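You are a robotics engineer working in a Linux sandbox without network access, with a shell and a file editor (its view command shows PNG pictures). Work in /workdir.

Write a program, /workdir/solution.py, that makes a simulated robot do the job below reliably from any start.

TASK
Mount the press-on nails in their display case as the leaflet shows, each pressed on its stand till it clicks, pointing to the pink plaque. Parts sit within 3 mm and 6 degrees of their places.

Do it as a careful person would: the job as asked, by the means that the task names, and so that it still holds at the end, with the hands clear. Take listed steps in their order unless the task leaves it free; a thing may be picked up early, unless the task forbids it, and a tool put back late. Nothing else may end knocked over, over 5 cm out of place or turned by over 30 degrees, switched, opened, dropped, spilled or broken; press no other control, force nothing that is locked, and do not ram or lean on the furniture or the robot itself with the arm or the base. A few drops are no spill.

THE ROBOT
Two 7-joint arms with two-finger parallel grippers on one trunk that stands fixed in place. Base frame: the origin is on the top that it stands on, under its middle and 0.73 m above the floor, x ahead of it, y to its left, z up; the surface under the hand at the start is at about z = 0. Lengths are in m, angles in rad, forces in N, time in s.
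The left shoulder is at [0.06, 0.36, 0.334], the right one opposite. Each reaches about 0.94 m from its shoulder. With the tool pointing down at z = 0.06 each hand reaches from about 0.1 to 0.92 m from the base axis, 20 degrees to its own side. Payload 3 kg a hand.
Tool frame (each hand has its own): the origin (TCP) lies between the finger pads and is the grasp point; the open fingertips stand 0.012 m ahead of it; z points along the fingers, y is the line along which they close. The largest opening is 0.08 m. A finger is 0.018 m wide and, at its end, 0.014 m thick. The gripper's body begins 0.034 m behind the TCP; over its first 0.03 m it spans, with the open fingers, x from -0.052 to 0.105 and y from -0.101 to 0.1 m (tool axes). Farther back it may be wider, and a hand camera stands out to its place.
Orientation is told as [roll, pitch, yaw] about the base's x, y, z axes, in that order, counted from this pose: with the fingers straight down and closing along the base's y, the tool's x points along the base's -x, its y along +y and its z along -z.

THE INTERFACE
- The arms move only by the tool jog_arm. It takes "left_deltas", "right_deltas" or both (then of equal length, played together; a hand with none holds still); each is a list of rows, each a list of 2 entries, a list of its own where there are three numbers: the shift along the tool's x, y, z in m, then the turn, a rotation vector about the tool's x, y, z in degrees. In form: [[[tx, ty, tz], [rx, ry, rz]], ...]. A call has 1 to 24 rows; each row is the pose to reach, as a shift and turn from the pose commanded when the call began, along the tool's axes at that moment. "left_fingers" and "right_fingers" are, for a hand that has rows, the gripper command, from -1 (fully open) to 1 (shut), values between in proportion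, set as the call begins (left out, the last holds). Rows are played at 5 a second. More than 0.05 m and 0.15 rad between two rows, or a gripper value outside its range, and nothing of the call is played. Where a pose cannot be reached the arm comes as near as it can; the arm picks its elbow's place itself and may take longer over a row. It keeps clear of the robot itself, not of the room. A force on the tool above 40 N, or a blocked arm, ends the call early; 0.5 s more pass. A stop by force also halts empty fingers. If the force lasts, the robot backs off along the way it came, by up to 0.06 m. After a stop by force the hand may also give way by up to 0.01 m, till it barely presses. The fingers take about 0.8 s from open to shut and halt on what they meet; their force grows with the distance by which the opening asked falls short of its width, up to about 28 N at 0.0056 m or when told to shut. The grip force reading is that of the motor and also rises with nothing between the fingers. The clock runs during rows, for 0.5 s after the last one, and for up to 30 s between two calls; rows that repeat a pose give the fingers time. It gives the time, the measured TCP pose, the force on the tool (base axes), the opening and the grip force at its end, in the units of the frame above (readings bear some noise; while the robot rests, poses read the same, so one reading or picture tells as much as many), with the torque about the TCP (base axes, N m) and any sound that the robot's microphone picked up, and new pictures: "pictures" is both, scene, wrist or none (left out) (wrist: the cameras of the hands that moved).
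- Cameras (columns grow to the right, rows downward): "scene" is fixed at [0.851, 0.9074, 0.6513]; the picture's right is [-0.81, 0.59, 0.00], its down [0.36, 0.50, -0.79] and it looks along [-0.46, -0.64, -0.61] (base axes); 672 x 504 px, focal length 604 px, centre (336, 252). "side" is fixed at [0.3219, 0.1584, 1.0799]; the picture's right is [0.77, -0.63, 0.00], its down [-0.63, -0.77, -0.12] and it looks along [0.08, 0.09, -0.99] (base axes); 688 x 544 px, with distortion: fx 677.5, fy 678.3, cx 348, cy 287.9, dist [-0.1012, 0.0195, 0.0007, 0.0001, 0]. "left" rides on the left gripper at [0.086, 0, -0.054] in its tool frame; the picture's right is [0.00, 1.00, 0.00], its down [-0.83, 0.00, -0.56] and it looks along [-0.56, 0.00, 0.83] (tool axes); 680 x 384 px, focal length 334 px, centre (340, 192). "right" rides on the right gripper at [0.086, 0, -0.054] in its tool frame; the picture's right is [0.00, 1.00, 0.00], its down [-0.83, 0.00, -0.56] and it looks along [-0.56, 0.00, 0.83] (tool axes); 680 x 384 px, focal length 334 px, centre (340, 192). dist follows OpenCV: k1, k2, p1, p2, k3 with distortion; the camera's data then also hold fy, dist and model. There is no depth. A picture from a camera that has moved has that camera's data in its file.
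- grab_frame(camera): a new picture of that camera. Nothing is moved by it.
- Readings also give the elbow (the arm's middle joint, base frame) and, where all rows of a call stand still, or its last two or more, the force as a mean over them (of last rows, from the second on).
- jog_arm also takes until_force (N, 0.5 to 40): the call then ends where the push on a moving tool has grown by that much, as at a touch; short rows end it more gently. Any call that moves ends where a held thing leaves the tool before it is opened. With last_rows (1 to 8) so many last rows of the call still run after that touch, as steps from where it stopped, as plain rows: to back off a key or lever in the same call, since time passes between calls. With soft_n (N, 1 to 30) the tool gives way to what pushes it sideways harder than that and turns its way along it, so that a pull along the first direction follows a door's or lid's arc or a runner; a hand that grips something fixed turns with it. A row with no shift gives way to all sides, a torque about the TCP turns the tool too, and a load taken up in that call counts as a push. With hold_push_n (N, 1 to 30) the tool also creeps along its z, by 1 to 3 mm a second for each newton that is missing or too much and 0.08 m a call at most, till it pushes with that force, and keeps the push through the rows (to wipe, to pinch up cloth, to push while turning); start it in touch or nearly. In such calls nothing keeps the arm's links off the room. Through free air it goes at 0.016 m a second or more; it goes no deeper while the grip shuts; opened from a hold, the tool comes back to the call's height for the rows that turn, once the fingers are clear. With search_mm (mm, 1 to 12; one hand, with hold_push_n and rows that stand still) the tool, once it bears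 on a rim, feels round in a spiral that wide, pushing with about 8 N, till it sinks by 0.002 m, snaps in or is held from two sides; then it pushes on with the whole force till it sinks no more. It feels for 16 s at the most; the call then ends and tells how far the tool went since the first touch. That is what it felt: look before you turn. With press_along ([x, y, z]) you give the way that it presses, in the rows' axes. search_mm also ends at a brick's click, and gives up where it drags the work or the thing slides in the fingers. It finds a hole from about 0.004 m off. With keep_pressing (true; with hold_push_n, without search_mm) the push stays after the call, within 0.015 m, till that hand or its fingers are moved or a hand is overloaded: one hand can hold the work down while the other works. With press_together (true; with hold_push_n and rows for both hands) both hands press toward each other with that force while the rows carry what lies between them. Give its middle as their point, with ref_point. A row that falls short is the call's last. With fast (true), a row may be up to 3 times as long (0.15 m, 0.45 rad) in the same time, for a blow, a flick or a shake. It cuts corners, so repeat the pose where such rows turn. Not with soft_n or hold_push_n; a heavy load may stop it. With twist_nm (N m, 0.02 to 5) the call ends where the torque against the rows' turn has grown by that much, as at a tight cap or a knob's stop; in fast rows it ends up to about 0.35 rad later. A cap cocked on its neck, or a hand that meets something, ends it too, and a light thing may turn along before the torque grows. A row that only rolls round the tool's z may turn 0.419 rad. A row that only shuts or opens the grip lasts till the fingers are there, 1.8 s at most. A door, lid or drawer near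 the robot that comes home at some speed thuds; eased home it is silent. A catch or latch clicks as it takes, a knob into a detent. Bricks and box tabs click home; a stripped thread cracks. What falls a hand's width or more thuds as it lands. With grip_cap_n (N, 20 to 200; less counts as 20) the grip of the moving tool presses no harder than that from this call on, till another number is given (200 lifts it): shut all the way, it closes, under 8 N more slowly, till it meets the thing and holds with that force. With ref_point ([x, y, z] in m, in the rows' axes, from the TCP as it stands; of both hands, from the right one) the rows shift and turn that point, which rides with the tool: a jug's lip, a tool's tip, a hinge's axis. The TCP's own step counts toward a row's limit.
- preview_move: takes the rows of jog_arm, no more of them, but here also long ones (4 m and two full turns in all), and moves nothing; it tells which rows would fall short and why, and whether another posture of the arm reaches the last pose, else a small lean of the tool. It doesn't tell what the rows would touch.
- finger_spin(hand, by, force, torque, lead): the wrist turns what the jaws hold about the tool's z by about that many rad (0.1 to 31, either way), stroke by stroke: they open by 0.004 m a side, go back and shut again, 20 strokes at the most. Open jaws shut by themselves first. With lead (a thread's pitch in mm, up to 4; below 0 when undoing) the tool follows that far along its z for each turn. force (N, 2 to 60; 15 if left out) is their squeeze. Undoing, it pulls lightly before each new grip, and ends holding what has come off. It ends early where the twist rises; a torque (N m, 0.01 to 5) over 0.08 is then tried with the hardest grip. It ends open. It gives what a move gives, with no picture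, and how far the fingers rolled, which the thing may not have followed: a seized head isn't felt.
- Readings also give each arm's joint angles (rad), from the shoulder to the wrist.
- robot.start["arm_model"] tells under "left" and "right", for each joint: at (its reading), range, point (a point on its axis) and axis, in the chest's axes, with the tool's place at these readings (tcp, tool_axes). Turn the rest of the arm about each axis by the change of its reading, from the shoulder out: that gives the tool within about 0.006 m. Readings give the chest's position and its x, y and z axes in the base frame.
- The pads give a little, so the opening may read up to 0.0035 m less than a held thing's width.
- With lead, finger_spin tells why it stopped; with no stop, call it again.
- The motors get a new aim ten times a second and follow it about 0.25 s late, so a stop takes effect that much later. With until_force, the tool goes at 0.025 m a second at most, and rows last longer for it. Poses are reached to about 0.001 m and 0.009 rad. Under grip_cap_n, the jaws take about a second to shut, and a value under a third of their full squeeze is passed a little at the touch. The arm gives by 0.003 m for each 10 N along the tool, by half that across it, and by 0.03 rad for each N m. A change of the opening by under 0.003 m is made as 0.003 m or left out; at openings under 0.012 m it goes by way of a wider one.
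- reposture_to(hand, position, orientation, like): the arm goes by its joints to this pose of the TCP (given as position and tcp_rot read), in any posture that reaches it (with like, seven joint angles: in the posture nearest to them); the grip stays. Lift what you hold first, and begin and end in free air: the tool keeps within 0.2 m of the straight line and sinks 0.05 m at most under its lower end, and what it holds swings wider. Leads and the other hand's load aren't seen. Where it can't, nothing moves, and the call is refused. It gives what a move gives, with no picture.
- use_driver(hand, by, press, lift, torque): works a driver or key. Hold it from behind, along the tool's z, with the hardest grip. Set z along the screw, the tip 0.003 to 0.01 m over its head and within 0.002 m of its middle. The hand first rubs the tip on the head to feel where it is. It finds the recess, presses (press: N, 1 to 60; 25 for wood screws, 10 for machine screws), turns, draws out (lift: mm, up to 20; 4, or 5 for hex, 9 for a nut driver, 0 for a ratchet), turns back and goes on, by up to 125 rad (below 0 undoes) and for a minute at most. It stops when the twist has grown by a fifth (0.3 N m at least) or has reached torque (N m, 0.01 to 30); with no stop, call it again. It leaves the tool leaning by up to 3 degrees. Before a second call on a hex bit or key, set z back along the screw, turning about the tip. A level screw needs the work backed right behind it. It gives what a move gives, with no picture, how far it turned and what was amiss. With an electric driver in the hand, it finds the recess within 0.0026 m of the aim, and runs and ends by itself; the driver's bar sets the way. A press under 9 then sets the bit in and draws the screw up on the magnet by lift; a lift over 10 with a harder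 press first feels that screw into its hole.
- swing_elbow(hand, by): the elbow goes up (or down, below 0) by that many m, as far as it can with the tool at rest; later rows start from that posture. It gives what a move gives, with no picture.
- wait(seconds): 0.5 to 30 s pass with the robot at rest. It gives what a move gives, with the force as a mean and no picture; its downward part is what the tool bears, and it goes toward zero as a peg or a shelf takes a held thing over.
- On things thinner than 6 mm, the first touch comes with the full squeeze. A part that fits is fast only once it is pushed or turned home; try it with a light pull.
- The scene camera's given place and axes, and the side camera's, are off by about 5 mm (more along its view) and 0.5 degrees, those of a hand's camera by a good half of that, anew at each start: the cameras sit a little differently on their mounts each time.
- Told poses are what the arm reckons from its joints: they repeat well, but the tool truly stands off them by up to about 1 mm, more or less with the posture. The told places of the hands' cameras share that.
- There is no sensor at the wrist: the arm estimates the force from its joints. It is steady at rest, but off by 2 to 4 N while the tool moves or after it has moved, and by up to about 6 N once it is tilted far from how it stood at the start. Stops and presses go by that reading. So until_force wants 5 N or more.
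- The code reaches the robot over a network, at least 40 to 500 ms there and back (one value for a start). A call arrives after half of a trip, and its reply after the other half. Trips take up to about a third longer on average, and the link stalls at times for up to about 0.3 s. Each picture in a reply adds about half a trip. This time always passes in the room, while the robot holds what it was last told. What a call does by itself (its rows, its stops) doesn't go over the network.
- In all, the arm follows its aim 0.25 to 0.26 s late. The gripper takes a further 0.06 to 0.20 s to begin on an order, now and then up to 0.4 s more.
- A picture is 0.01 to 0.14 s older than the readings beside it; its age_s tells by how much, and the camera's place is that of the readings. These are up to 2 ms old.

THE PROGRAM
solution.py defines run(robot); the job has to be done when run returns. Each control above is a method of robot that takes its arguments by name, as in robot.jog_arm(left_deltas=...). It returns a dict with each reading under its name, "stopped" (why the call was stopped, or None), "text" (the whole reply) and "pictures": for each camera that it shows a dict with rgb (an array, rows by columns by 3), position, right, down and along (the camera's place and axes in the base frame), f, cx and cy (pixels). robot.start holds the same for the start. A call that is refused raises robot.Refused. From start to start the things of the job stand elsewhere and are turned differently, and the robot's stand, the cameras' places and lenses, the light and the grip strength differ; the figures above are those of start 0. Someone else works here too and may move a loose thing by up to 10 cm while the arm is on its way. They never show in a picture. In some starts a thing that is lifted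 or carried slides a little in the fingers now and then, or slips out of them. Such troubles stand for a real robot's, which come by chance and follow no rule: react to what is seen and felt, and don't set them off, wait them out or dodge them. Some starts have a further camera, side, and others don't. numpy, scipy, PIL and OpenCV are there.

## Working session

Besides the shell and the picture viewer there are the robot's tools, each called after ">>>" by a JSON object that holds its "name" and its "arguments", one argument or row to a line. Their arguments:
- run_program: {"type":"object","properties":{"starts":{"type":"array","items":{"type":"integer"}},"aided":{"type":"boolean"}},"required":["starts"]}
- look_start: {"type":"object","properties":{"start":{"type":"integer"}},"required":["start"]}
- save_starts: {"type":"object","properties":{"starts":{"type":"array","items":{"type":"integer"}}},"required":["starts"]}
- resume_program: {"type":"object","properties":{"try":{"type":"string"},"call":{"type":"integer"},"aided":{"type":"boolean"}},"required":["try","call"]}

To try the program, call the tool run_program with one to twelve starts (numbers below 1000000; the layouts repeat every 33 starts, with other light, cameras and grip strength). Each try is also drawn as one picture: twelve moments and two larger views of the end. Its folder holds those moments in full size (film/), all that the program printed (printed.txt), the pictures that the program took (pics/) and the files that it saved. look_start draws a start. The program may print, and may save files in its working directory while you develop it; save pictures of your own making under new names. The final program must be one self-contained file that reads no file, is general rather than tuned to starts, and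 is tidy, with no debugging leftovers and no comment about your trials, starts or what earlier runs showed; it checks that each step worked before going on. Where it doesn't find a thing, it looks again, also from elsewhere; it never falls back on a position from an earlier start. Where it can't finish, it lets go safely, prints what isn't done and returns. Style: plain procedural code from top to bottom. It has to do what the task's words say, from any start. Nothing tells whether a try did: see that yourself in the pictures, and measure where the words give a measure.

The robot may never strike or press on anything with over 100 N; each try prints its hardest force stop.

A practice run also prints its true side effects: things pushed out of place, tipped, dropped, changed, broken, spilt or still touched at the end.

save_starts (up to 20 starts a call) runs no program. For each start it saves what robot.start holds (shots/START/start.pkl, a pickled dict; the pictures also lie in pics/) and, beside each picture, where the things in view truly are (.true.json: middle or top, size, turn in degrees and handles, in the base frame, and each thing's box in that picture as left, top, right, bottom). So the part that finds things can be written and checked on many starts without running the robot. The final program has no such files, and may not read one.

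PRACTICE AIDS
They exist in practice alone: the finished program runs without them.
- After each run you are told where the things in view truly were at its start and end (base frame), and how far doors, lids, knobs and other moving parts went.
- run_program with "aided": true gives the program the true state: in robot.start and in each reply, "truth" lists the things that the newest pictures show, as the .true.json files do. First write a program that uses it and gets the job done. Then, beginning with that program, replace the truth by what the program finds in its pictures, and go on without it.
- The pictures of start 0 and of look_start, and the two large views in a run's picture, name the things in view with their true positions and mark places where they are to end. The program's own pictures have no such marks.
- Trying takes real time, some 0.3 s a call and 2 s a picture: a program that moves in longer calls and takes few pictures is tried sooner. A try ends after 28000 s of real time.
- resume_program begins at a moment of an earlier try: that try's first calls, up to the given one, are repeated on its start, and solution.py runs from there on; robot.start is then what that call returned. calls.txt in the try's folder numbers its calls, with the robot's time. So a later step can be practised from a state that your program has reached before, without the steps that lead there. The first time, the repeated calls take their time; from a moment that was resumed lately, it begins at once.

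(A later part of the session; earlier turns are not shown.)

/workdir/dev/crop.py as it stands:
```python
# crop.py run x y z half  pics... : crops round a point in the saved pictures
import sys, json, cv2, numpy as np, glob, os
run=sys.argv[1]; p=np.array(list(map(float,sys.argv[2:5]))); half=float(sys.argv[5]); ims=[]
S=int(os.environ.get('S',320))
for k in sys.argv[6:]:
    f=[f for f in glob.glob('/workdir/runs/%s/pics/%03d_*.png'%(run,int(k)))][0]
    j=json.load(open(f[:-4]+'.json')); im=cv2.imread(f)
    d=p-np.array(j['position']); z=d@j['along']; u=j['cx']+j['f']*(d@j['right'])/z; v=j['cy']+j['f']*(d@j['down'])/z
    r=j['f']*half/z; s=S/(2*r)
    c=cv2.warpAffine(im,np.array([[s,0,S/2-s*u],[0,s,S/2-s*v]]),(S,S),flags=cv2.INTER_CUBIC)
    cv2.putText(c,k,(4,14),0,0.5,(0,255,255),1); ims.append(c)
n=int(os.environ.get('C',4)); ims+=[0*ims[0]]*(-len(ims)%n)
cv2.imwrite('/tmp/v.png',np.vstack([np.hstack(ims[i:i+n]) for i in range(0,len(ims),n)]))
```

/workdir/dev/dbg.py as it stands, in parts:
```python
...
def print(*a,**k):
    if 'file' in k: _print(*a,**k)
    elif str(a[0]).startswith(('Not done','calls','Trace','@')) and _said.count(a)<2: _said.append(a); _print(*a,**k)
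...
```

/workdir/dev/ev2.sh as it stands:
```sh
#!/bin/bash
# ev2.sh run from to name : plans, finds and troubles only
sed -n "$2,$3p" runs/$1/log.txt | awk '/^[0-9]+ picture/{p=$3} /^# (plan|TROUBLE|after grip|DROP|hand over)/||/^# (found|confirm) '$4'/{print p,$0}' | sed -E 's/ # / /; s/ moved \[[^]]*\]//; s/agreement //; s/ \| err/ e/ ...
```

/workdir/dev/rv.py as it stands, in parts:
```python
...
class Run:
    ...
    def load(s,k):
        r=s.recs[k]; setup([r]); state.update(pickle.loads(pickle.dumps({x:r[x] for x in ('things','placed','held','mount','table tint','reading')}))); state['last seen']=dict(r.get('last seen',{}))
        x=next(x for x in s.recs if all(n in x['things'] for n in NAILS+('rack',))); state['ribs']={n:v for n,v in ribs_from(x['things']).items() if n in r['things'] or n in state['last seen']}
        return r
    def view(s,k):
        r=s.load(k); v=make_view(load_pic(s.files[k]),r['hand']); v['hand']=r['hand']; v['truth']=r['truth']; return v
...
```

```bash
cd /workdir; n=$(grep -an "DROP white" runs/083_start841/log.txt | head -1 | cut -d: -f1); m=$(grep -an "stand 2 is out of re" runs/083_start841/log.txt | head -1 | cut -d: -f1); echo $n $m; sed -n "$n,${m}p" runs/083_start841/log.txt | awk '/^[0-9]+ picture/{p=$3} /^# /{print p,$0}' | cut -c1-190 | tail -48
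```

```text
730 952
108 # fits base ['0.38', '0.36']
108 # confirm base agreement 0.65 moved [0.4 -0.2 0.4 mm -0.0 -0.0 -0.0 deg] | err 0.2 0.8 6.8 yaw -0 tilt 0 true tilt 0
108 # placed white agreement 0.54 [-0.1 0.2 -0.0 mm 0.0 0.0 -0.7 deg] | err -0.2 0.9 -0.7 yaw 4 tilt 0 true tilt 0
108 # press plan white left cost 0.6 lean -0.00 yaw 90
109 # fits base ['0.72']
109 # fits base ['0.32', '0.35']
109 # confirm base agreement 0.72 moved [-0.3 -0.4 -0.1 mm -0.0 0.0 -0.1 deg] | err 0.1 1.3 6.6 yaw -0 tilt 0 true tilt 0
109 # press [0.6 0.7 -0.3 mm -0.1 0.1 -0.0 deg] [1.3, 1.3, 3.4] False
109 # press [0.5 0.8 -0.4 mm -0.1 0.2 -0.0 deg] [1.2, 1.8, 7.1] False
109 # press [0.8 0.6 -0.5 mm -0.2 0.3 -0.0 deg] [0.1, 2.0, 10.8] False
109 # press [0.7 0.6 -0.6 mm -0.2 0.4 -0.0 deg] [0.5, 1.7, 14.2] False
109 # press [0.8 0.3 -1.4 mm -0.3 0.5 -0.0 deg] [0.0, 2.2, 17.9] True
110 # fits base ['0.74']
110 # fits base ['0.31', '0.35']
110 # confirm base agreement 0.74 moved [0.1 -0.1 -0.1 mm -0.0 -0.0 -0.0 deg] | err -0.0 1.2 6.6 yaw -0 tilt 0 true tilt 0
110 # placed white agreement 0.45 [0.8 0.6 0.0 mm 0.0 0.0 -3.2 deg] | err -0.4 1.4 0.1 yaw 4 tilt 0 true tilt 0
112 # fits base ['0.56']
112 # confirm base agreement 0.59 moved [0.3 0.7 0.0 mm -0.0 0.1 -0.0 deg] | err 0.3 0.5 6.6 yaw -0 tilt 0 true tilt 0
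112 # placed white agreement 0.58 [1.0 0.3 0.1 mm 0.0 0.0 -4.6 deg] | err -0.0 0.6 0.1 yaw 4 tilt 0 true tilt 0
112 # TROUBLE white nail the white isn't in its place
114 # fits base ['0.57']
114 # confirm base agreement 0.53 moved [-0.1 -0.1 0.0 mm 0.0 -0.0 0.1 deg] | err 0.3 0.7 6.6 yaw -0 tilt 0 true tilt 0
114 # placed red agreement 0.83 [-0.2 -0.2 -0.0 mm 0.0 -0.0 -0.0 deg] | err -0.1 0.3 0.0 yaw 1 tilt 0 true tilt 0
114 # placed blue agreement 0.76 [0.2 0.2 -0.0 mm 0.0 -0.0 -2.9 deg] | err -0.1 1.0 0.1 yaw 3 tilt 0 true tilt 0
116 # fits base ['0.55']
116 # confirm base agreement 0.55 moved [-0.1 0.1 -0.0 mm 0.0 -0.0 -0.0 deg] | err 0.5 0.7 6.6 yaw -0 tilt 0 true tilt 0
116 # placed blue agreement 0.75 [0.2 0.3 0.1 mm 0.0 -0.0 -1.2 deg] | err 0.1 1.1 0.0 yaw 3 tilt 0 true tilt 0
116 # placed stand 2 agreement 0.14 [0.4 -0.3 0.0 mm 0.0 0.0 -0.0 deg] | err 0.5 0.7 1.1 yaw 0 tilt 0 true tilt 0
118 # fits base ['0.53']
118 # confirm base agreement 0.49 moved [-0.3 -0.2 0.0 mm 0.0 0.0 -0.0 deg] | err 0.5 1.1 6.6 yaw -0 tilt 0 true tilt 0
118 # placed stand 2 agreement 0.19 [-0.1 -0.2 0.0 mm 0.0 -0.0 0.0 deg] | err 0.5 1.1 1.2 yaw 0 tilt 0 true tilt 0
118 # TROUBLE white nail the stand 2 isn't in its place
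120 # guesses stand 2 ['0.10', '0.09', '0.09', '0.11', '0.11', '0.11', '0.12', '0.12', '0.12']
120 # fits stand 2 ['0.20']
126 # guesses stand 2 ['0.14', '0.12', '0.11', '0.13', '0.13', '0.13', '0.17', '0.16', '0.14']
126 # fits stand 2 ['0.17']
132 # guesses stand 2 ['0.13', '0.12', '0.12', '0.14', '0.14', '0.13', '0.20', '0.17', '0.16']
132 # fits stand 2 ['0.25', '0.20', '0.20']
132 # found stand 2 | err -3.6 1.0 1.2 yaw 0 tilt 0 true tilt 0
134 # fits base ['0.55']
134 # confirm base agreement 0.52 moved [-0.1 -0.2 -0.1 mm 0.0 0.0 0.2 deg] | err 0.4 1.3 6.5 yaw -0 tilt 0 true tilt 0
134 # placed red agreement 0.82 [-0.2 0.1 -0.0 mm 0.0 -0.0 -0.4 deg] | err -0.2 1.0 -0.1 yaw 1 tilt 0 true tilt 0
134 # placed blue agreement 0.77 [0.3 0.3 -0.0 mm 0.0 0.0 -2.6 deg] | err -0.1 1.7 -0.0 yaw 3 tilt 0 true tilt 0
134 # placed stand 3 agreement 0.59 [0.1 0.0 -0.0 mm 0.0 0.0 0.0 deg] | err 0.5 1.0 1.1 yaw 0 tilt 0 true tilt 0
134 # placed stand 4 agreement 0.50 [0.1 -0.1 0.0 mm 0.0 0.0 0.0 deg] | err 0.6 0.6 1.1 yaw 0 tilt 0 true tilt 0
134 # make way stand 2 inf -> 30.0 None
134 # make way stand 2 inf -> 30.0 None
134 # TROUBLE stand in hole 3 the stand 2 is out of reach
```

```bash
cd /workdir; cat src/f_find.py
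```

```text
# ---------------------------------------------------------------- finding things

CLOSE_FIT = (10, 6, 4, 3, 2, 2, 2)


def look(hand):
    return make_view(act("grab_frame", camera=hand)["pictures"][hand], hand)


def view_from(hand, target, distance, leans=(0.59, 0.4, 0.2), yaws=np.arange(0, 6.2, math.pi / 6)):
    """Look at a point from the handiest posture; gives a list with that view, or an empty one."""
    held = state["held"]
    planes, options = solids(without(state["things"], held and held["name"])), []
    for yaw in yaws:
        for rank, lean in enumerate(leans):
            tool = at(*target, yaw, lean) @ DOWNWARD @ at(*-placed(CAMERA, (0, 0, distance)))
            if ball_gap([tool], carried_balls(hand), planes) > 0.02:
                options += [(cost + 0.4 * rank + 0.15 * np.linalg.norm(joints - joints_of(hand)), joints)
                            for joints, cost in zip(*usable_postures(hand, tool, planes))]
    cost, joints = min(options, key=lambda option: option[0], default=(np.inf, None))
    if cost > 20:
        return []
    travel(hand, joints)
    return [look(hand)]


def learn_camera(hand):
    """Look at the fingers at several openings, over the table."""
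    for along in (0.65, 0.4, 0.15):
        if hand in state["calibrated"] or state["held"]:
            return
        views = view_from(hand, room_point(along * (1 if hand == state["near"] else 0.6), 0.05), 0.44)
        for opening in (0.012, 0.03):
            set_fingers(hand, opening)
            views.append(look(hand))
        state["mount"][hand] = CAMERA
        if calibrate(hand, views) > 0.4:
            state["calibrated"].add(hand)
        set_fingers(hand, 0.08)


def looking_hand():
    """The hand to look with, its camera ready."""
    hand = state["held"]["hand"] if state["held"] else state["near"]
    learn_camera(hand)
    if not state["held"] and width_of(hand) < 0.07:
        set_fingers(hand, 0.08)
    return hand


def looks_of(name):
    """A thing's shape as it shows close up: the cover's rim, a stand down to its hole, the base with what is in it."""
    if name == "cover":
        return COVER_RIM
    if name in STANDS and name in state["placed"]:
        return [part("gold", rings((0.011, 0.0075)))] + shape_of(name)[1:]
    if name != "base":
        return shape_of(name)
    inside = without(state["placed"], "cover")
    holes = [hole for index, hole in enumerate(shape_of(name)[3:]) if stand_in(index) is None]
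    return shape_of(name)[:3] + holes + [part(tint, placed(place, points)) for other, place in inside.items()
                                         for tint, points, _ in looks_of(other)]


def stand_in(index):
    """The stand that is seated in a hole."""
    seated = [name for name, place in state["placed"].items() if name in STANDS and apart(place, seat(index)) < 0.01]
    return seated[0] if seated else None


def note(name, pose):
    """Take down where a thing is; what is set in the base goes with it."""
    state["things"][name] = pose
    if name == "base":
        state["things"].update({other: pose @ place for other, place in state["placed"].items()})


def play_of(name, pose, shift):
    """How far a resting thing may be from where it is thought to be, as shifts and turns in its own axes."""
    if name in STANDS:
        return [shift, shift, 0.0005, 0, 0, 0] if is_upright(pose) else [0.001, shift, shift, 40 * shift, 0.05, 0]
    if name in NAILS:
        return [shift, shift, 0.0005, 0.003, 0.003, 30 * shift]
    if is_on_side(pose):
        return [shift, 0.0005, shift, 0.002, 5 * shift, 0.002]
    return [shift, shift, 0.0005, 0.002, 0.002, 5 * shift]


def rivals(name, pose):
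    """The poses for which this one is easily taken."""
    if name in NAILS and not is_perched(pose):
        return turned(pose, 2) + turned(pose @ at(pitch=math.pi), 2)
    if name in STANDS and not is_upright(pose) and pose[2, 3] > 0.023:
        return [pose, at(z=-0.004) @ pose @ at(pitch=-0.35)]
    return turned(pose, 2 if name in ("leaflet", *NAILS) else 1)


def guesses(name, views, middle, radius):
    """The likely poses of a thing near a point, in all the ways in which it may rest."""
    things, fell = state["things"], name in state["last seen"]
    shape = shape_of(name) + COVER_RIM if name == "cover" else looks_of(name)
    rests = [at(z=ON_RIB if name in NAILS else 0)]
    if name in NAILS and fell:
        rests += [at(z=0.003), at(z=0.071)]
    if name in STANDS and fell:
        rests += [LYING, at(z=0.016) @ LYING]
    if name == "cover" and fell:
        rests += TOPPLED
    found = [(score, pose, rest) for rest in rests for pose, score in search(views, shape, rest, middle, radius)]
    log("guesses", name, ["%.2f" % entry[0] for entry in found])
    if name == "leaflet":  # it stands along the wall
        found = [entry for entry in found if abs(entry[1][:3, 0] @ state["along"]) > 0.7]
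    if name == "cover":
        found = [entry for entry in found if entry[2] is max(found, key=lambda entry: entry[0])[2]]
    ground = solids({other: things[other] for other in ("leaflet", "base", "rack", "cover") if other in things})
    places = [place for _, names, place in steps_left() if name in names and name != "cover"]
    poses = [pose for place in places if fell and "base" in things
             for pose in turned(things["base"] @ place, 3 if name in state["clicked"] else 1)]
    for score, pose, rest in found:
        if score > max(0.18, 0.7 * max(entry[0] for entry in found)):
            if is_on_rib(pose) and (not fell or "rack" in things and apart(pose, things["rack"]) < 0.085):
                poses.append(pose)
            if fell and name in NAILS + STANDS:
                floor = floor_under(placed(pose, (0, 0, 0.015 * (name in STANDS))) + (0, 0, 0.04), ground)
                height = 0.003 if name in NAILS else 0 if is_upright(pose) else LYING[2, 3]
                poses.append(at(z=floor + height - pose[2, 3]) @ pose)
            elif name not in NAILS:
                poses += turned(pose, 2 if name == "base" else 1)
    return poses


def uncluttered(name, views):
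    """The views without the things that could be taken for this one or that hide it."""
    others = ["leaflet"] + (["base"] if name == "cover" else [*STANDS] if name in STANDS else [])
    others += [other for other in NAILS + STANDS if is_held(other)]
    views = hiding(views, *(other for other in others if other != name))
    for view, rib in itertools.product(views, free_ribs() if name == "white" and "rack" in state["things"] else ()):
        blank_out(view, placed(state["things"]["rack"] @ rib, RIB))
    return views


def shows_pattern(name, view, pose):
    """Only a nail's top side has a pattern; the green one's is a thin stripe, which from afar merely makes it paler."""
    middle = [[x * width_across(name) * np.interp(y, (-0.012, -0.004), (0.05, 0.25)), y, 0.002]
              for y in np.linspace(-0.012, 0.01, 23) for x in np.linspace(-1, 1, 7)]
    greenness = np.log((view["rgb"][..., 1] + 4) / (view["rgb"][..., 0] + 4))
    plain = np.maximum(greenness, view["tints"]["table"]) if name == "green" else view["tints"][shape_of(name)[0][0]]
    return np.percentile(sample(plain, project(view, placed(pose, middle))[None]), 8) < 0.25


def mistakes(name, pose):
    """How often a thing was thought to be at this place and wasn't."""
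    return min(2, sum(other == name and apart(pose, place) < 0.012 for other, place in state["mistaken"]))


def doubt(name):
    """A thing doesn't seem to be where it was thought to be."""
    if name in NAILS and is_on_rib(state["things"][name]):
        forget("rack")
    elif has_fallen(name):
        state["mistaken"].append((name, state["things"][name]))
    forget(name)


def best_fit(name, views, shape, poses, shift, reaches):
    """Fit a thing from several poses and their rivals; gives the best agreement and its pose."""
    fits = [fit(views, shape, guess, play_of(name, guess, shift), reaches)
            for pose in poses for guess in rivals(name, pose)]
    log("fits", name, ["%.2f" % agreement(views, shape, pose) for pose in fits])
    fits = [(agreement(views, shape, pose) - 0.1 * mistakes(name, pose), pose) for pose in fits]
    fits.sort(key=lambda entry: -entry[0])
    if not fits:
        return 0, None
    share, best = fits[0]
    if name in NAILS and not is_perched(best):
        face_up = all(shows_pattern(name, view, best) for view in views)
        best = next((pose for _, pose in fits if (pose[2, 2] > 0) == face_up and apart(pose, best) < 0.01), best)
    return share, best


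def find(name, views, middle, radius):
    """Look for a thing near a point in views from above."""
    things, views = state["things"], uncluttered(name, views)
    if name in STANDS and name not in state["last seen"]:
        views = hiding(views, "rack")
    least = 0.35 if name == "white" and name in state["last seen"] else 0.2
    shift, reaches = (0.03, (60, 40, 40, 25, 25, 12, 8, 5, 3)) if name == "leaflet" else (0.006, (12, 8, 5, 3, 3))
    share, pose = best_fit(name, views, looks_of(name), guesses(name, views, middle, radius), shift, reaches)
    if share > least:
        before = state["last seen"].get(name, pose)
        if name in ("rack", "cover") and is_upright(pose):
            pose = min(turned(pose, 2), key=lambda same: difference(same, before))
        elif name in NAILS and name not in state["ribs"]:
            state["ribs"][name] = min(RIBS, key=lambda rib: apart(things["rack"] @ rib, pose))
        note(name, pose)
        things.update({nail: pose @ inverse(before) @ things[nail] for nail in riders(name)})
        state["home"][name] = pose @ inverse(before) @ state["home"].get(name, before)
        log("found", name, error=(name, pose))


def missing():
    return [name for name in ("leaflet", "base", "rack", "cover", *STANDS, *NAILS) if name not in state["things"]]


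def survey(hand, offset):
    """Look over the whole table for the things whose places aren't known."""
    things, views = state["things"], []
    for along, inward in ((0.68, -0.07), (0.68, 0.18), (0.4, 0.18), (0.12, 0.18), (0.12, -0.07), (0.4, -0.07)):
        views += view_from(hand, room_point(along + offset[0], inward + offset[1]), 0.44)
    if "leaflet" not in things:
        facing = math.atan2(state["inward"][1], state["inward"][0]) + np.array([0, -0.3, 0.3])
        views += view_from(hand, room_point(0.45 + offset[0], 0.42, 0.1), 0.5, (0, -0.2, 0.2), facing)
    for name in missing():
        if name == "leaflet":
            find(name, views, room_point(0.45, 0.45), 0.25)
        elif name not in NAILS or name in state["last seen"]:
            find(name, views, room_point(0.42, 0.08), 0.56)
        elif "rack" in things:
            find(name, views, things["rack"][:3, 3], 0.09)


def find_nearby(name):
    """Look for a thing round the place where it was last seen."""
    middle = state["last seen"][name][:3, 3] * (1, 1, 0)
    views = views_round(middle, 0.3)
    if views:
        find(name, views, middle, 0.2)


def find_missing():
    """Look for what isn't known, at last everywhere and from other sides; what has strayed gets a second look."""
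    things, lost = state["things"], [name for name in missing() if name in state["last seen"]]
    for name in lost:
        find_nearby(name)
    for offset in ((0, 0), (0.1, -0.07), (-0.1, 0.05)):
        if missing():
            survey(looking_hand(), offset)
    for name in lost:
        if name in things and has_fallen(name) and apart(things[name], state["last seen"][name]) > 0.06:
            state["last seen"][name] = things.pop(name)
            find_nearby(name)
            if name not in things:
                state["mistaken"].append((name, state["last seen"][name]))
    if missing() == lost == ["cover"] and len(steps_left()) == 1:  # if it is askew on the base, it has to be felt for
        note("cover", things["base"] @ place_of("cover"))
    if missing():
        raise Trouble("can't find the " + ", ".join(missing()))


def is_hidden(name, view):
    """Whether a fallen thing lies mostly behind the ribs or the other parts, or the cover's rim on the dark base."""
    things, view = state["things"], dict(view, open=view["open"].copy())
    if not has_fallen(name):
        return name == "cover" and is_covered()
    for other in set(NAILS + STANDS) & set(things) - {name}:
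        blank_out(view, placed(things[other], points_of(other)))
    for rib in state["ribs"].values():
        blank_out(view, placed(things["rack"] @ rib, RIB))
    return sample(view["open"], project(view, placed(things[name], points_of(name)))[None]).mean() < 0.5


def shows_colour(name, views):
    """Whether a fallen nail's colour shows at its place; if it leans on something, its outline won't fit."""
    near = state["things"][name][:3, 3] + rings(*((radius, 0.005) for radius in (0.003, 0.006, 0.009, 0.012)))
    return name in NAILS and name != "white" and has_fallen(name) and from_above(views, name, near[None]).mean() > 0.06


def confirm(name, views):
    """Fit a thing anew to one close view or two; raises Trouble if it isn't there."""
    if not views:
        raise Trouble(f"there is no way to look at the {name}")
    views = [view for view in uncluttered(name, views) if not is_hidden(name, view)]
    guess, shape = state["things"][name], looks_of(name)
    if not views:
        log("confirm", name, "hidden", error=(name, guess))
        return guess
    shift, reaches = 0.004 / len(views), (20, 12, 8, 5, 3, 3, 2, 2, 2)[2 * len(views) - 2:]
    share, pose = best_fit(name, views, shape, [guess], shift, reaches)
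    if name == "base" and len(views) == 1:
        rival_share, rival = best_fit(name, views, shape, [guess @ at(PITCH), guess @ at(-PITCH)], shift, reaches)
        pose = rival if rival_share > share + 0.12 else pose
    share = agreement(views[-1:], shape[2:] if name == "cover" and len(views) > 1 else shape, pose)
    log("confirm", name, "agreement %.2f" % share, "moved", between(guess, pose), error=(name, pose))
    hard_to_see = name in state["last seen"] or is_held("cover")
    if share < (0.28 if not hard_to_see else 0.11 if name == "base" else 0.15):
        if shows_colour(name, views[-1:]):
            log("confirm", name, "by colour", error=(name, guess))
            return guess
        doubt(name)
        raise Trouble(f"the {name} isn't where it was")
    note(name, pose)
    return pose


def sits_askew(name, view, guess, level_share):
    """Whether the held nail fits the picture better when it is tilted about its edges."""
    edge = at(0, 0.002, -0.003)
    shape = [part(tint, placed(inverse(edge), points)) for tint, points, _ in shape_of(name)]
    play = [0.0003, 0.001, 0.001, 0.15, 0.15, 0.05]
    fits = [fit([view], shape, guess @ edge @ at(pitch=pitch, roll=roll), play, CLOSE_FIT)
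            for pitch, roll in ((0, 0), (0.3, 0), (-0.3, 0), (0, 0.3), (0, -0.3))]
    shares = [agreement([view], shape, pose) for pose in fits]
    tilt = np.linalg.norm(between(guess, fits[np.argmax(shares)])[3:5])
    log("askew?", "%.2f tilt %.2f width change %.2f" % (max(shares), tilt, 1000 * (view["width"] - state["held"]["width"])))
    return max(shares) > max(level_share + 0.04, 0.24) and tilt > (0.2 if max(shares) > 0.38 else 0.28)


def check_hold(view):
    """See how the held thing sits in the fingers: it may have slid, or swung unless it is held by its ends."""
    held, view = state["held"], dict(view, open=view["open nearby"])
    name, guess = held["name"], view["tool"] @ inverse(held["as taken"])
    steady = name in STANDS or by_ends(name, held["hold"])
    play = ([0.0003, 0.0002, 0.003, 0.005, 0.005, 0] if steady else
            [0.003, 0.0003, 0.003, 0.002, 0.05, 0.005] if name == "cover" else
            [0.0003, 0.0008, 0.002, 0.02, 0.01, 0.05])
    fits = [fit([view], looks_of(name), at(z=-sunk) @ guess, play, CLOSE_FIT) for sunk in (0, 0.005, 0.01, 0.015)]
    shares = [agreement([view], looks_of(name), pose) for pose in fits]
    pose = fits[np.argmax(shares - 0.03 * np.arange(4))]
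    log("in hand", name, "agreement %.2f %.2f" % (shares[0], max(shares[1:])), "moved", between(guess, pose), error=(name, pose))
    changed = abs(view["width"] - held["width"]) > 0.00025
    unlike = max(shares) < 0.12 and name != "white" and not is_perched(held["rest"])
    askew = name in NAILS and not steady and (changed or unlike or sits_askew(name, view, guess, max(shares)))
    dangling = name in STANDS and max(shares) > 0.25 and pose[2, 3] < guess[2, 3] - 0.007
    if (askew or dangling) and state["askew"][name] < 2:
        state["askew"][name] += 1
        held["tries"] = 0
        raise Trouble(f"the {name} sits badly in the fingers")
    if max(shares) > 0.25 and (name == "cover" or pose[2, 3] < guess[2, 3] + 0.0012):
        held["hold"] = inverse(pose) @ view["tool"]
        state["things"][name] = pose
    elif name == "cover":
        raise Trouble("the cover has shifted in the fingers")


def views_round(point, distance):
    """Two views of a point from above, from different sides."""
    hand, aside = looking_hand(), 0.2 * distance * state["along"]
    return view_from(hand, point + aside, distance) + view_from(hand, point - aside, distance)


def views_across(point, distance):
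    """Slanting views from the base's front and back, in which the nails stand out against the table."""
    hand, yaws = looking_hand(), yaw_of(state["things"]["base"]) + np.array([0, 0.4, -0.4, 0.8, -0.8])
    views = [view for side in (1, -1)
             for view in view_from(hand, point, distance, (-0.2, 0, 0.2), yaws + side * math.pi / 2)]
    return views or views_round(point, distance)


def shows_stray_gold(pose, views):
    """Whether gold shows round a stand's place, as it does when the stand has toppled with its foot in the hole."""
    ring = placed(pose, rings((0.02, 0.016)))[None]
    return any(from_above([view], "gold", ring).sum() > 0.8 for view in hiding(views, *STANDS))


def fit_placed(name, views):
    """How clearly the pictures show a part near where it was set, its pose, and whether that is its place."""
    expected, shape = state["things"][name], looks_of(name)
    pose = fit(views, shape, expected, [0.003, 0.003, 0.0003, 0.005, 0.005, 0.3 * (name in NAILS)], CLOSE_FIT)
    share, off = agreement(views, shape, pose), between(expected, pose)
    log("placed", name, "agreement %.2f" % share, off, error=(name, expected))
    if name in STANDS and share < 0.55 and shows_stray_gold(expected, views):
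        share = 0
    straight = abs(off[5]) < min(0.1, 0.05 + 0.015 * state["turns"][name] + (name not in state["clicked"]))
    return share, pose, share > 0.22 and np.linalg.norm(off[:2]) < 0.003 and straight


def check_placed(name, views):
    """Make sure that a part sits in its place; in case of doubt, look again from close by."""
    first = fit_placed(name, views)
    if first[2]:
        return
    views = (views_across if name in NAILS else views_round)(state["things"][name][:3, 3], 0.2)
    confirm("base", views)
    second = fit_placed(name, views)
    if not second[2]:
        forget(name)
        share, pose, _ = max(first, second, key=lambda found: found[0])
        if share > (0.22 if name in state["clicked"] else 0.28 if name in NAILS else 0.4):
            note(name, pose)
        raise Trouble(f"the {name} isn't in its place")


def inspect_base():
    """Make sure that everything that was set in the base is still there."""
    views = views_round(placed(state["things"]["base"], (0, 0, 0.03)), 0.26)
    confirm("base", views)
    for index, nail in enumerate(NAILS):
        if stand_in(index):
            check_placed(nail if nail in state["placed"] else stand_in(index), views)
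    state["inspected"] = True
```

```bash
cd /workdir; cat > /tmp/t14.py <<'E'
import sys,pickle,numpy as np
for run,key in (('083_start844','purple'),('083_start841','green')):
    recs=pickle.load(open('/workdir/runs/%s/views.pkl'%run,'rb')); last=None
    for k,r in enumerate(recs):
        for t in r['truth'] or []:
            if t['name'].startswith(key):
                c=np.array(t['centre'])
                if last is None or np.linalg.norm(c-last)>.0008: print(run,k+1,(1000*c).round(1),{a:b for a,b in t.items() if 'tilt' in a or 'turn' in a or 'yaw' in a}); last=c
E
python3 /tmp/t14.py | head -30; for s in 844 841; do awk '/^[0-9]+ picture/{p=$3} /^# (plan (shoves|rubs|red|blue|white|purple)|DROP|after grip.*rough)/{print p,$0}' runs/083_start$s/log.txt | sed 's/ # / /; s/after grip \[[^]]*\]/grip/' | cut -c1-60 | head -24 | tr '\n' '|'; echo; done
```

```text
083_start844 1 [ 412. -400.   30.] {'yaw': 120.0, 'tilt': 0}
083_start844 47 [ 413. -402.   29.] {'yaw': 121.0, 'tilt': 64}
083_start844 183 [ 415. -405.   28.] {'yaw': 126.0, 'tilt': 74}
083_start844 209 [ 442. -387.   28.] {'yaw': 114.0, 'tilt': 75}
083_start844 210 [ 445. -386.   28.] {'yaw': 113.0, 'tilt': 75}
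083_start841 1 [ 409. -503.   31.] {'yaw': -59.0, 'tilt': 0}
083_start841 100 [ 410. -506.   28.] {'yaw': -69.0, 'tilt': 74}
38 plan red left cost 1.4 lean -0.00|40 DROP red|44 plan red right cost 8.1 lean -0.30|46 grip 0.0224 asked 0.0211 rough_holds|50 plan red right cost 0.0 lean -0.00|57 plan red left cost 3.8 lean -0.00|64 plan blue right cost 1.8 lean 0.30|66 DROP blue|72 plan blue right cost 0.2 lean -0.00|79 plan blue left cost 0.8 lean -0.00|87 plan blue left cost 3.3 lean -0.30|88 plan blue left cost 3.6 lean 0.30|89 plan rubs blue right cost 0.0 lean -0.00|94 plan blue left cost 2.9 lean -0.30|104 plan blue left cost 1.5 lean -0.00|108 plan white left cost 2.9 lean 0.30|109 plan white left cost 3.2 lean 0.30|111 DROP white|115 plan white left cost 8.7 lean 0.30|117 grip 0.0218 asked 0.0202 rough_holds|121 plan white right cost 0.0 lean -0.00|128 plan white left cost 0.6 lean -0.00|136 plan purple right cost 4.4 lean 0.30|145 plan purple left cost 2.8 lean -0.30|
38 plan red right cost 0.5 lean -0.00|40 DROP red|44 plan red right cost 6.4 lean -0.30|46 grip 0.0222 asked 0.0208 rough_holds|50 plan red right cost 0.0 lean -0.00|57 plan red right cost 0.1 lean -0.00|64 plan blue right cost 0.6 lean -0.00|66 DROP blue|70 plan shoves blue right cost 8.4 lean -0.00|77 plan blue right cost 1.7 lean -0.00|84 plan blue right cost 0.1 lean -0.00|91 plan white right cost 2.0 lean -0.00|93 DROP white|97 plan white right cost 2.8 lean -0.00|99 grip 0.0276 asked 0.0256 rough_holds|103 plan white right cost 1.1 lean -0.00|
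```

```bash
cd /workdir; n=$(grep -an "red isn't in its place" runs/083_start884/log.txt | head -1 | cut -d: -f1); sed -n "$((n-12)),$((n+75))p" runs/083_start884/log.txt | awk '/^[0-9]+ picture/{p=$3} /^# /&&!/fits base|confirm base/{print p,$0}' | cut -c1-170 | head -32
```

```text
 # placed red agreement 0.60 [-0.9 0.5 0.0 mm 0.0 0.0 -5.7 deg] | err 2.4 0.5 0.1 yaw 8 tilt 0 true tilt 0
95 # placed red agreement 0.82 [0.1 0.7 0.1 mm 0.0 -0.0 -7.3 deg] | err 0.8 0.7 -0.1 yaw 8 tilt 0 true tilt 0
95 # TROUBLE red nail the red isn't in its place
97 # placed stand 4 agreement 0.39 [-0.1 -0.5 -0.0 mm 0.0 0.0 0.0 deg] | err 1.3 0.3 0.6 yaw 0 tilt 0 true tilt 0
97 # placed stand 1 agreement 0.79 [0.4 1.0 0.0 mm -0.0 0.0 -0.0 deg] | err -0.5 1.3 0.5 yaw 0 tilt 0 true tilt 0
97 # placed stand 0 agreement 0.85 [-0.2 0.1 0.0 mm 0.0 0.1 0.0 deg] | err 0.7 0.3 0.4 yaw 0 tilt 0 true tilt 0
97 # placed stand 3 agreement 0.83 [-0.2 0.3 0.0 mm 0.0 0.0 -0.0 deg] | err -0.1 0.2 0.4 yaw 0 tilt 0 true tilt 0
97 # placed stand 2 agreement 0.82 [-0.5 -0.0 0.0 mm 0.0 0.0 0.0 deg] | err 0.1 0.2 0.3 yaw 0 tilt 0 true tilt 0
97 # straighten red 4.7
97 # plan red left cost 4.7 lean -0.42
98 # fits red ['0.90', '0.57']
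98 # confirm red agreement 0.90 moved [-0.7 -0.3 0.2 mm 0.0 -0.0 -0.7 deg] | err 0.6 -0.0 0.1 yaw -0 tilt 0 true tilt 0
99 # fits red ['0.90', '0.45']
99 # confirm red agreement 0.00 moved [-0.0 -0.2 0.2 mm 0.0 -0.0 -0.0 deg] | err 0.7 -0.0 0.3 yaw -0 tilt 0 true tilt 0
99 # TROUBLE red nail the red isn't where it was
101 # guesses red ['0.38', '0.11', '0.11', '0.27', '0.24', '0.12', '0.41', '0.06', '0.06']
101 # fits red ['0.81', '0.61', '0.50', '0.76', '0.21', '0.27', '0.26', '0.32', '0.25', '0.35', '0.32', '0.27', '0.33', '0.26']
101 # found red | err 0.4 0.6 -0.4 yaw 1 tilt 0 true tilt 0
103 # placed stand 4 agreement 0.38 [-0.1 -0.4 -0.0 mm 0.0 0.0 -0.0 deg] | err 0.7 0.8 0.6 yaw 0 tilt 0 true tilt 0
103 # placed stand 1 agreement 0.80 [0.3 1.0 0.0 mm -0.0 0.0 -0.0 deg] | err -1.0 1.8 0.5 yaw 0 tilt 0 true tilt 0
103 # placed stand 0 agreement 0.83 [0.1 0.4 0.0 mm 0.0 0.0 -0.0 deg] | err 0.3 0.8 0.5 yaw 0 tilt 0 true tilt 0
103 # placed stand 3 agreement 0.82 [0.2 0.5 0.0 mm 0.0 -0.0 -0.0 deg] | err -0.5 0.8 0.4 yaw 0 tilt 0 true tilt 0
103 # placed stand 2 agreement 0.79 [-0.0 0.8 0.0 mm 0.0 -0.0 0.0 deg] | err -0.3 0.9 0.4 yaw 0 tilt 0 true tilt 0
103 # straighten red 4.7
103 # plan red left cost 4.7 lean -0.42
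104 # fits red ['0.90', '0.56']
104 # confirm red agreement 0.90 moved [-0.6 0.5 0.2 mm 0.0 -0.0 -1.5 deg] | err 0.1 -0.1 -0.2 yaw -1 tilt 0 true tilt 0
105 # fits red ['0.90', '0.48']
105 # confirm red agreement 0.00 moved [0.0 -0.1 0.2 mm 0.0 -0.0 0.1 deg] | err 0.2 -0.1 -0.0 yaw -1 tilt 0 true tilt 0
105 # TROUBLE red nail the red isn't where it was
106 # guesses red ['0.69', '0.18', '0.10', '0.64', '0.19', '0.16', '0.55', '0.10', '0.09']
106 # fits red ['0.84', '0.66', '0.30', '0.17', '0.17', '0.27', '0.52', '0.60', '0.58', '0.59', '0.57', '0.59', '0.51', '0.55', '0.12', '0.53', '0.12', '0.47']
```

```bash
cd /workdir; awk '/^def (make_view|agreement|hiding|blank_out|from_above)\(/{f=1} f{print} /^$/{f=0}' src/e_see.py; python3 - <<'E'
import sys; sys.path.insert(0,'/workdir/dev')
from rv import *
import cv2
R=Run('083_start884'); v=R.view(98)
im=np.clip(v['rgb'],0,255).astype(np.uint8).copy(); m=v['open']<0.5; im[m]=(im[m]*0.5+np.array([0,0,120])).astype(np.uint8)
cv2.imwrite('/tmp/v.png',im[...,::-1])
E
```

```text
def blank_out(view, points, margin=2):
    """Leave the part of a picture that these points span out of account."""
    ahead = points[placed(inverse(view["camera"]), points)[:, 2] > 0.012]
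    if len(ahead) > 2:
        hull = cv2.convexHull(project(view, ahead).round().astype(np.int32))
        cv2.fillConvexPoly(view["open"], hull, 0)
        cv2.polylines(view["open"], [hull], True, 0, 2 * margin)

def make_view(picture, hand):
    """A hand's picture with its camera's pose, its tints and the part that the robot doesn't hide."""
    rgb, tool, width = picture["rgb"].astype(np.float32), tool_of(hand), width_of(hand)
    view = {"rgb": rgb, "tool": tool, "width": width, "camera": tool @ state["mount"][hand], "f": picture["f"],
            "centre": np.array([picture["cx"], picture["cy"]]) - 0.5, "tints": tint_maps(rgb, hand),
            "open": np.ones(rgb.shape[:2], np.float32)}
    view["tints"]["snow"] = nail_white(view)
    for side in (1, -1):
        tip = box(0.0176, 0.0146, -0.0056, 0.012, side * (width / 2 + 0.0073))
        root = np.vstack([box(0.021, 0.012, -0.0056, -0.0056, side * (width / 2 + 0.014)),
                          box(0.021, 0.016, -0.03, -0.03, side * (width / 2 + 0.02))])
        for points in (tip, root):
            blank_out(view, placed(tool, points))
    view["open nearby"] = view["open"].copy()
    others = np.c_[arm_balls(OTHER[hand], joints_of(OTHER[hand])), ARM_BALLS[:, 4]]
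    corners = np.vstack([rings((1, 0), (0.7, 0.7), (0.7, -0.7))[::2], [[0, 0, 1]]])
    for ball in np.vstack([TRUNK_BALLS[:, :4], others]):
        blank_out(view, (ball[:3] + ball[3] * corners).clip((-9, -9, 0), 9))
    blank_out(view, MAST_FOOT)
    blank_out(view, MAST_PLATE)
    return view

def agreement(views, shape, pose):
    """The share of a shape's outline along which the pictures agree with it."""
    shares = np.concatenate([edges(view, view.get("shape", shape), pose, 2)[4] for view in views])
    return shares.sum() / (len(shares) + 8)

def hiding(views, *names):
    """Copies of the views in which these things are left out of account, but for the leaflet's lower margin."""
    copies = [dict(view, open=view["open"].copy()) for view in views]
    for view in copies:
        for name in set(names) & set(state["things"]):
            points = placed(state["things"][name], points_of(name).clip((-1, -0.087, -1), 1))
            blank_out(view, np.vstack([points, points * (1, 1, 0)]), 4)
    return copies

def from_above(views, tint, grid):
    """How much of a tint the views show, on average, at each point of a level grid."""
    total, weight = 0, 0.05
    for view in views:
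        pixels = project(view, grid)
        seen = sample(view["open"], pixels)
        total, weight = total + sample(view["tints"][tint], pixels) * seen, weight + seen
    return total / weight
```

View /tmp/v.png

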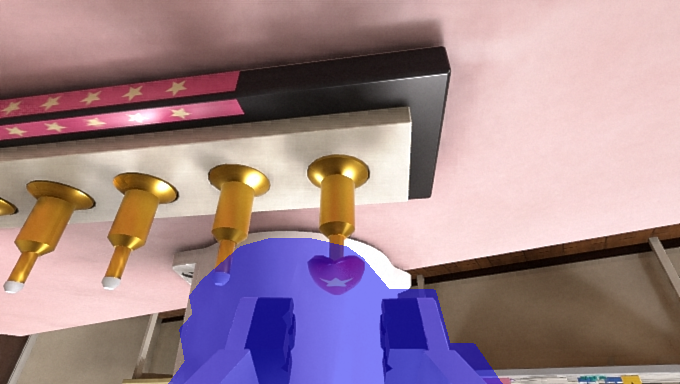

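```bash
cd /workdir; n=$(grep -an "plan purple right cost 4.4" runs/083_start844/log.txt | head -1 | cut -d: -f1); m=$(grep -an "skipped purple" runs/083_start844/log.txt | head -1 | cut -d: -f1); bash dev/ev2.sh 083_start844 $n $m purple | cut -c1-3000; python3 dev/crop.py 083_start844 .413 -.402 .029 .03 137 146 147 150 152 153 2>&1 | tail -3
```

```text
 plan right 4 0.30|137 c 0.33 e -0 -3 1 y-1 t0 T 65|138 c 0.26 e -0 -2 1 y-2 t0 T 65|138 ! isn't where it was|142 f e 0 -1 6 y-3 t0 T 65|145 plan left 2 -0.30|146 c 0.26 e 1 -3 6 y1 t0 T 65|147 c 0.17 e 1 -2 6 y3 t0 T 65|147 grip 0.0261/0.0256|147 ! fingers didn't get the|149 f e 1 -1 6 y-3 t0 T 65|152 plan left 2 0.30|153 c hidden e 1 -1 6 y-3 t0 T 65|154 c hidden e 1 -1 6 y-3 t0 T 65|154 grip 0.0261/0.0256|154 ! fingers didn't get the|156 f e 1 -1 5 y-4 t0 T 65|159 plan right 1 -0.30|160 c hidden e 1 -1 5 y-4 t0 T 65|161 c hidden e 1 -1 5 y-4 t0 T 65|161 grip 0.0257/0.0256|161 ! fingers didn't get the|163 f e 0 -1 6 y-3 t0 T 65|166 plan left 2 0.30|167 c hidden e 0 -1 6 y-3 t0 T 65|168 c hidden e 0 -1 6 y-3 t0 T 65|168 grip 0.0261/0.0256|168 ! fingers didn't get the|170 f e 1 -1 5 y-3 t0 T 65|173 plan left 2 0.30|174 c hidden e 1 -1 5 y-3 t0 T 65|175 c hidden e 1 -1 5 y-3 t0 T 65|175 grip 0.0261/0.0256|175 ! fingers didn't get the|177 f e 0 -0 1 y-4 t0 T 65|180 plan right 4 0.30|181 c 0.36 e 0 -2 1 y-7 t0 T 65|182 c 0.30 e 0 -2 1 y-9 t0 T 65|182 grip 0.0083/0.0079|182 ! fingers didn't get the|184 f e 0 -0 2 y-9 t0 T 74|187 ! is out of reach|191 f e 0 -2 7 y-9 t0 T 74|194 plan right 1 0.30|195 c 0.33 e 0 -3 7 y-6 t0 T 74|196 c 0.31 e 0 -3 7 y-5 t0 T 74|196 grip 0.0257/0.0256|196 ! fingers didn't get the|196 TROUBLE skipped|
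    f=[f for f in glob.glob('/workdir/runs/%s/pics/%03d_*.png'%(run,int(k)))][0]
      ~~~~~~~~~~~~~~~~~~~~~~~~~~~~~~~~~~~~~~~~~~~~~~~~~~~~~~~~~~~~~~~~~~~~~~~^^^
IndexError: list index out of range
```

View /tmp/v.png

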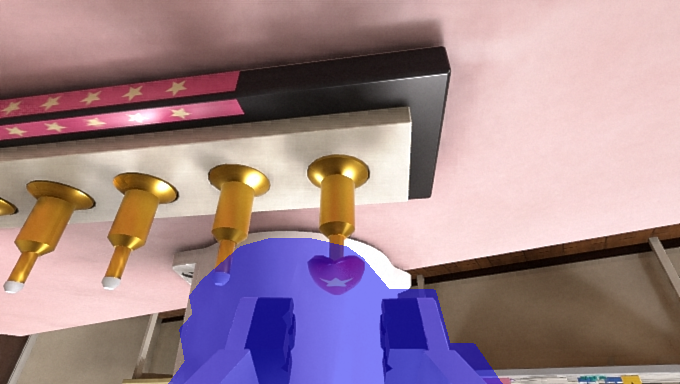

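```bash
cd /workdir; m=$(grep -an "the place for the stand" runs/083_start884/log.txt | head -1 | cut -d: -f1); head -$m runs/083_start884/log.txt | awk '/^[0-9]+ picture/{p=$3} /^# (plan|TROUBLE|base|confirm base|found base|carry)/{print NR,p,$0}' | cut -c1-230; cat src/d_move.py | awk '/^def (travel|follow_route|move|jog|rise|act)\(/{f=1} f{print} /^$/{f=0}'
```

```text
30 10 # found base | err -0.5 1.1 7.6 yaw -0 tilt 0 true tilt 0
67 10 # base awkwardness 74.7
68 10 # base then 41.4 True
69 10 # plan base left cost 11.2 lean -0.20
87 13 # TROUBLE stand in hole 1 the left hand fell short: out of reach
89 13 # base awkwardness 74.7
90 13 # base then 43.4 True
91 13 # plan base left cost 17.2 lean -0.20
95 13 # TROUBLE stand in hole 1 the left hand fell short: out of reach
97 13 # base awkwardness 74.7
98 13 # base then 44.6 True
99 13 # plan base right cost 20.7 lean -0.20
109 14 # confirm base agreement 0.69 moved [-0.6 0.5 -0.6 mm 0.0 -0.0 0.1 deg] | err -0.3 0.3 6.9 yaw -0 tilt 0 true tilt 0
111 14 # TROUBLE stand in hole 1 the right hand fell short: out of reach
113 14 # base awkwardness 74.8
114 14 # base then 44.1 True
115 14 # plan base left cost 19.2 lean -0.45
123 14 # TROUBLE stand in hole 1 the left hand fell short: out of reach
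125 14 # base awkwardness 74.8
126 14 # base then 45.5 True
127 14 # plan base left cost 23.4 lean -0.20
131 14 # TROUBLE stand in hole 1 the left hand fell short: out of reach
133 14 # base awkwardness 74.8
134 14 # base then 46.1 True
135 14 # plan base left cost 25.2 lean -0.45
139 14 # TROUBLE stand in hole 1 the left hand fell short: out of reach
141 14 # base awkwardness 74.8
142 14 # base then 46.6 True
143 14 # plan base right cost 26.8 lean -0.20
152 15 # confirm base agreement 0.67 moved [-0.0 -0.2 -0.2 mm 0.0 0.0 0.0 deg] | err -0.2 0.5 6.7 yaw -0 tilt 0 true tilt 0
154 15 # TROUBLE stand in hole 1 the right hand fell short: out of reach
156 15 # base awkwardness 74.7
157 15 # base then 47.4 True
158 15 # plan base left cost 29.4 lean -0.20
169 15 # TROUBLE stand in hole 1 the left hand fell short: out of reach
171 15 # base awkwardness 74.7
172 15 # base then 48.0 True
173 15 # plan base left cost 31.1 lean -0.45
181 16 # confirm base agreement 0.54 moved [-1.0 -0.5 0.0 mm 0.0 -0.1 0.2 deg] | err 0.9 0.2 6.7 yaw -0 tilt 0 true tilt 0
185 17 # confirm base agreement 0.47 moved [0.0 -0.1 0.1 mm -0.0 -0.1 0.1 deg] | err 0.9 0.3 6.8 yaw 0 tilt 0 true tilt 0
195 17 # plan stand 4 left cost 1.9 lean 0.25
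213 19 # carry cost 0.5
220 20 # confirm base agreement 0.03 moved [0.6 0.5 0.0 mm 0.0 -0.0 0.2 deg] | err 78.1 -10.0 5.8 yaw 7 tilt 0 true tilt 0
221 20 # TROUBLE stand in hole 1 the base isn't where it was
228 22 # found base | err -0.1 0.1 7.0 yaw -0 tilt 0 true tilt 0
229 22 # carry cost inf
230 22 # TROUBLE stand in hole 1 the place for the stand 4 is out of reach
def act(control, **arguments):
    """Call a control and keep track of the readings and of what is in the hand."""
    reply = getattr(state["robot"], control)(**arguments)
    state["reading"].update(reply)
    if "snap" in str(reply.get("heard")):
        state["clicked"].update(name for name in NAILS if name in state["placed"] or is_held(name))
    held = state["held"]
    if held:
        state["things"][held["name"]] = tool_of(held["hand"]) @ inverse(held["hold"])
        width = width_of(held["hand"])
        if width < held["asked"] + 0.0005 or "left the tool" in (reply.get("stopped") or ""):
            state["held"] = None
            state["aim"][held["hand"]] = tool_of(held["hand"])
            forget(held["name"])
            raise Trouble(f"the {held['name']} slipped out of the fingers")
        if abs(width - held["width"]) > 0.0015:
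            held["tries"] = 0
    return reply

def travel(hand, goal):
    """Take the arm through free air into a posture, once the other arm is folded away."""
    other = OTHER[hand]
    if np.abs(joints_of(other) - rest_posture(other)).max() > 0.3:
        follow_route(other, rest_posture(other))
    follow_route(hand, goal)

def follow_route(hand, goal):
    """A leg that the robot refuses is gone in halves."""
    legs = route(hand, goal)
    while legs:
        tool = pose_from(*link_frames(hand, legs[0])[6])
        try:
            reply = act("reposture_to", hand=hand, position=tool[:3, 3].tolist(), like=legs[0].tolist(),
                        orientation=Rotation.from_matrix((tool @ DOWNWARD)[:3, :3]).as_euler("xyz").tolist())
        except state["robot"].Refused:
            if np.abs(legs[0] - joints_of(hand)).max() > 0.4 and len(legs) < 12:
                legs.insert(0, (legs[0] + joints_of(hand)) / 2)
            else:
                move(hand, tool)
                legs.pop(0)
            continue
        state["aim"][hand] = tool_of(hand) if reply["stopped"] else tool
        if reply["stopped"]:
            bumped()
            raise Trouble(f"the {hand} arm was stopped on its way: {reply['stopped']}")
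        legs.pop(0)

def jog(hand, *poses, step=0.02, opening=None, **options):
    """Lead the tool straight through some poses and let it come to rest, or stop where the options say."""
    aim = state["aim"][hand]
    rows = []
    for start, end in zip((aim,) + poses, poses):
        change = between(start, end)
        count = int(max(np.linalg.norm(change[:3]) / step, np.linalg.norm(change[3:]) / 0.1)) + 1
        rows += [between(aim, start @ nudge(change * (row + 1) / count)) for row in range(count)]
    rows = [[row[:3].tolist(), np.degrees(row[3:]).tolist()] for row in rows + rows[-1:]]
    if opening is not None:
        options[hand + "_fingers"] = float(np.clip(1 - opening / 0.04, -1, 1))
    reply = act("jog_arm", **{hand + "_deltas": rows}, **options)
    state["aim"][hand] = tool_of(hand) if reply["stopped"] or "out of reach" in reply["text"] else poses[-1]
    return reply

def move(hand, *poses, **options):
    """Jog through free air, and make sure of getting there."""
    reply = jog(hand, *poses, **options)
    if difference(tool_of(hand), poses[-1]) > 0.004:
        state["failed"].append((hand, poses[-1]))
        if reply["stopped"]:
            bumped()
        raise Trouble(f"the {hand} hand fell short: {reply['stopped'] or 'out of reach'}")

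def rise(hand, height):
    """Go straight up till the tool is at least this high."""
    if tool_of(hand)[2, 3] < height - 0.005:
        jog(hand, at(z=height - state["aim"][hand][2, 3]) @ state["aim"][hand])
```

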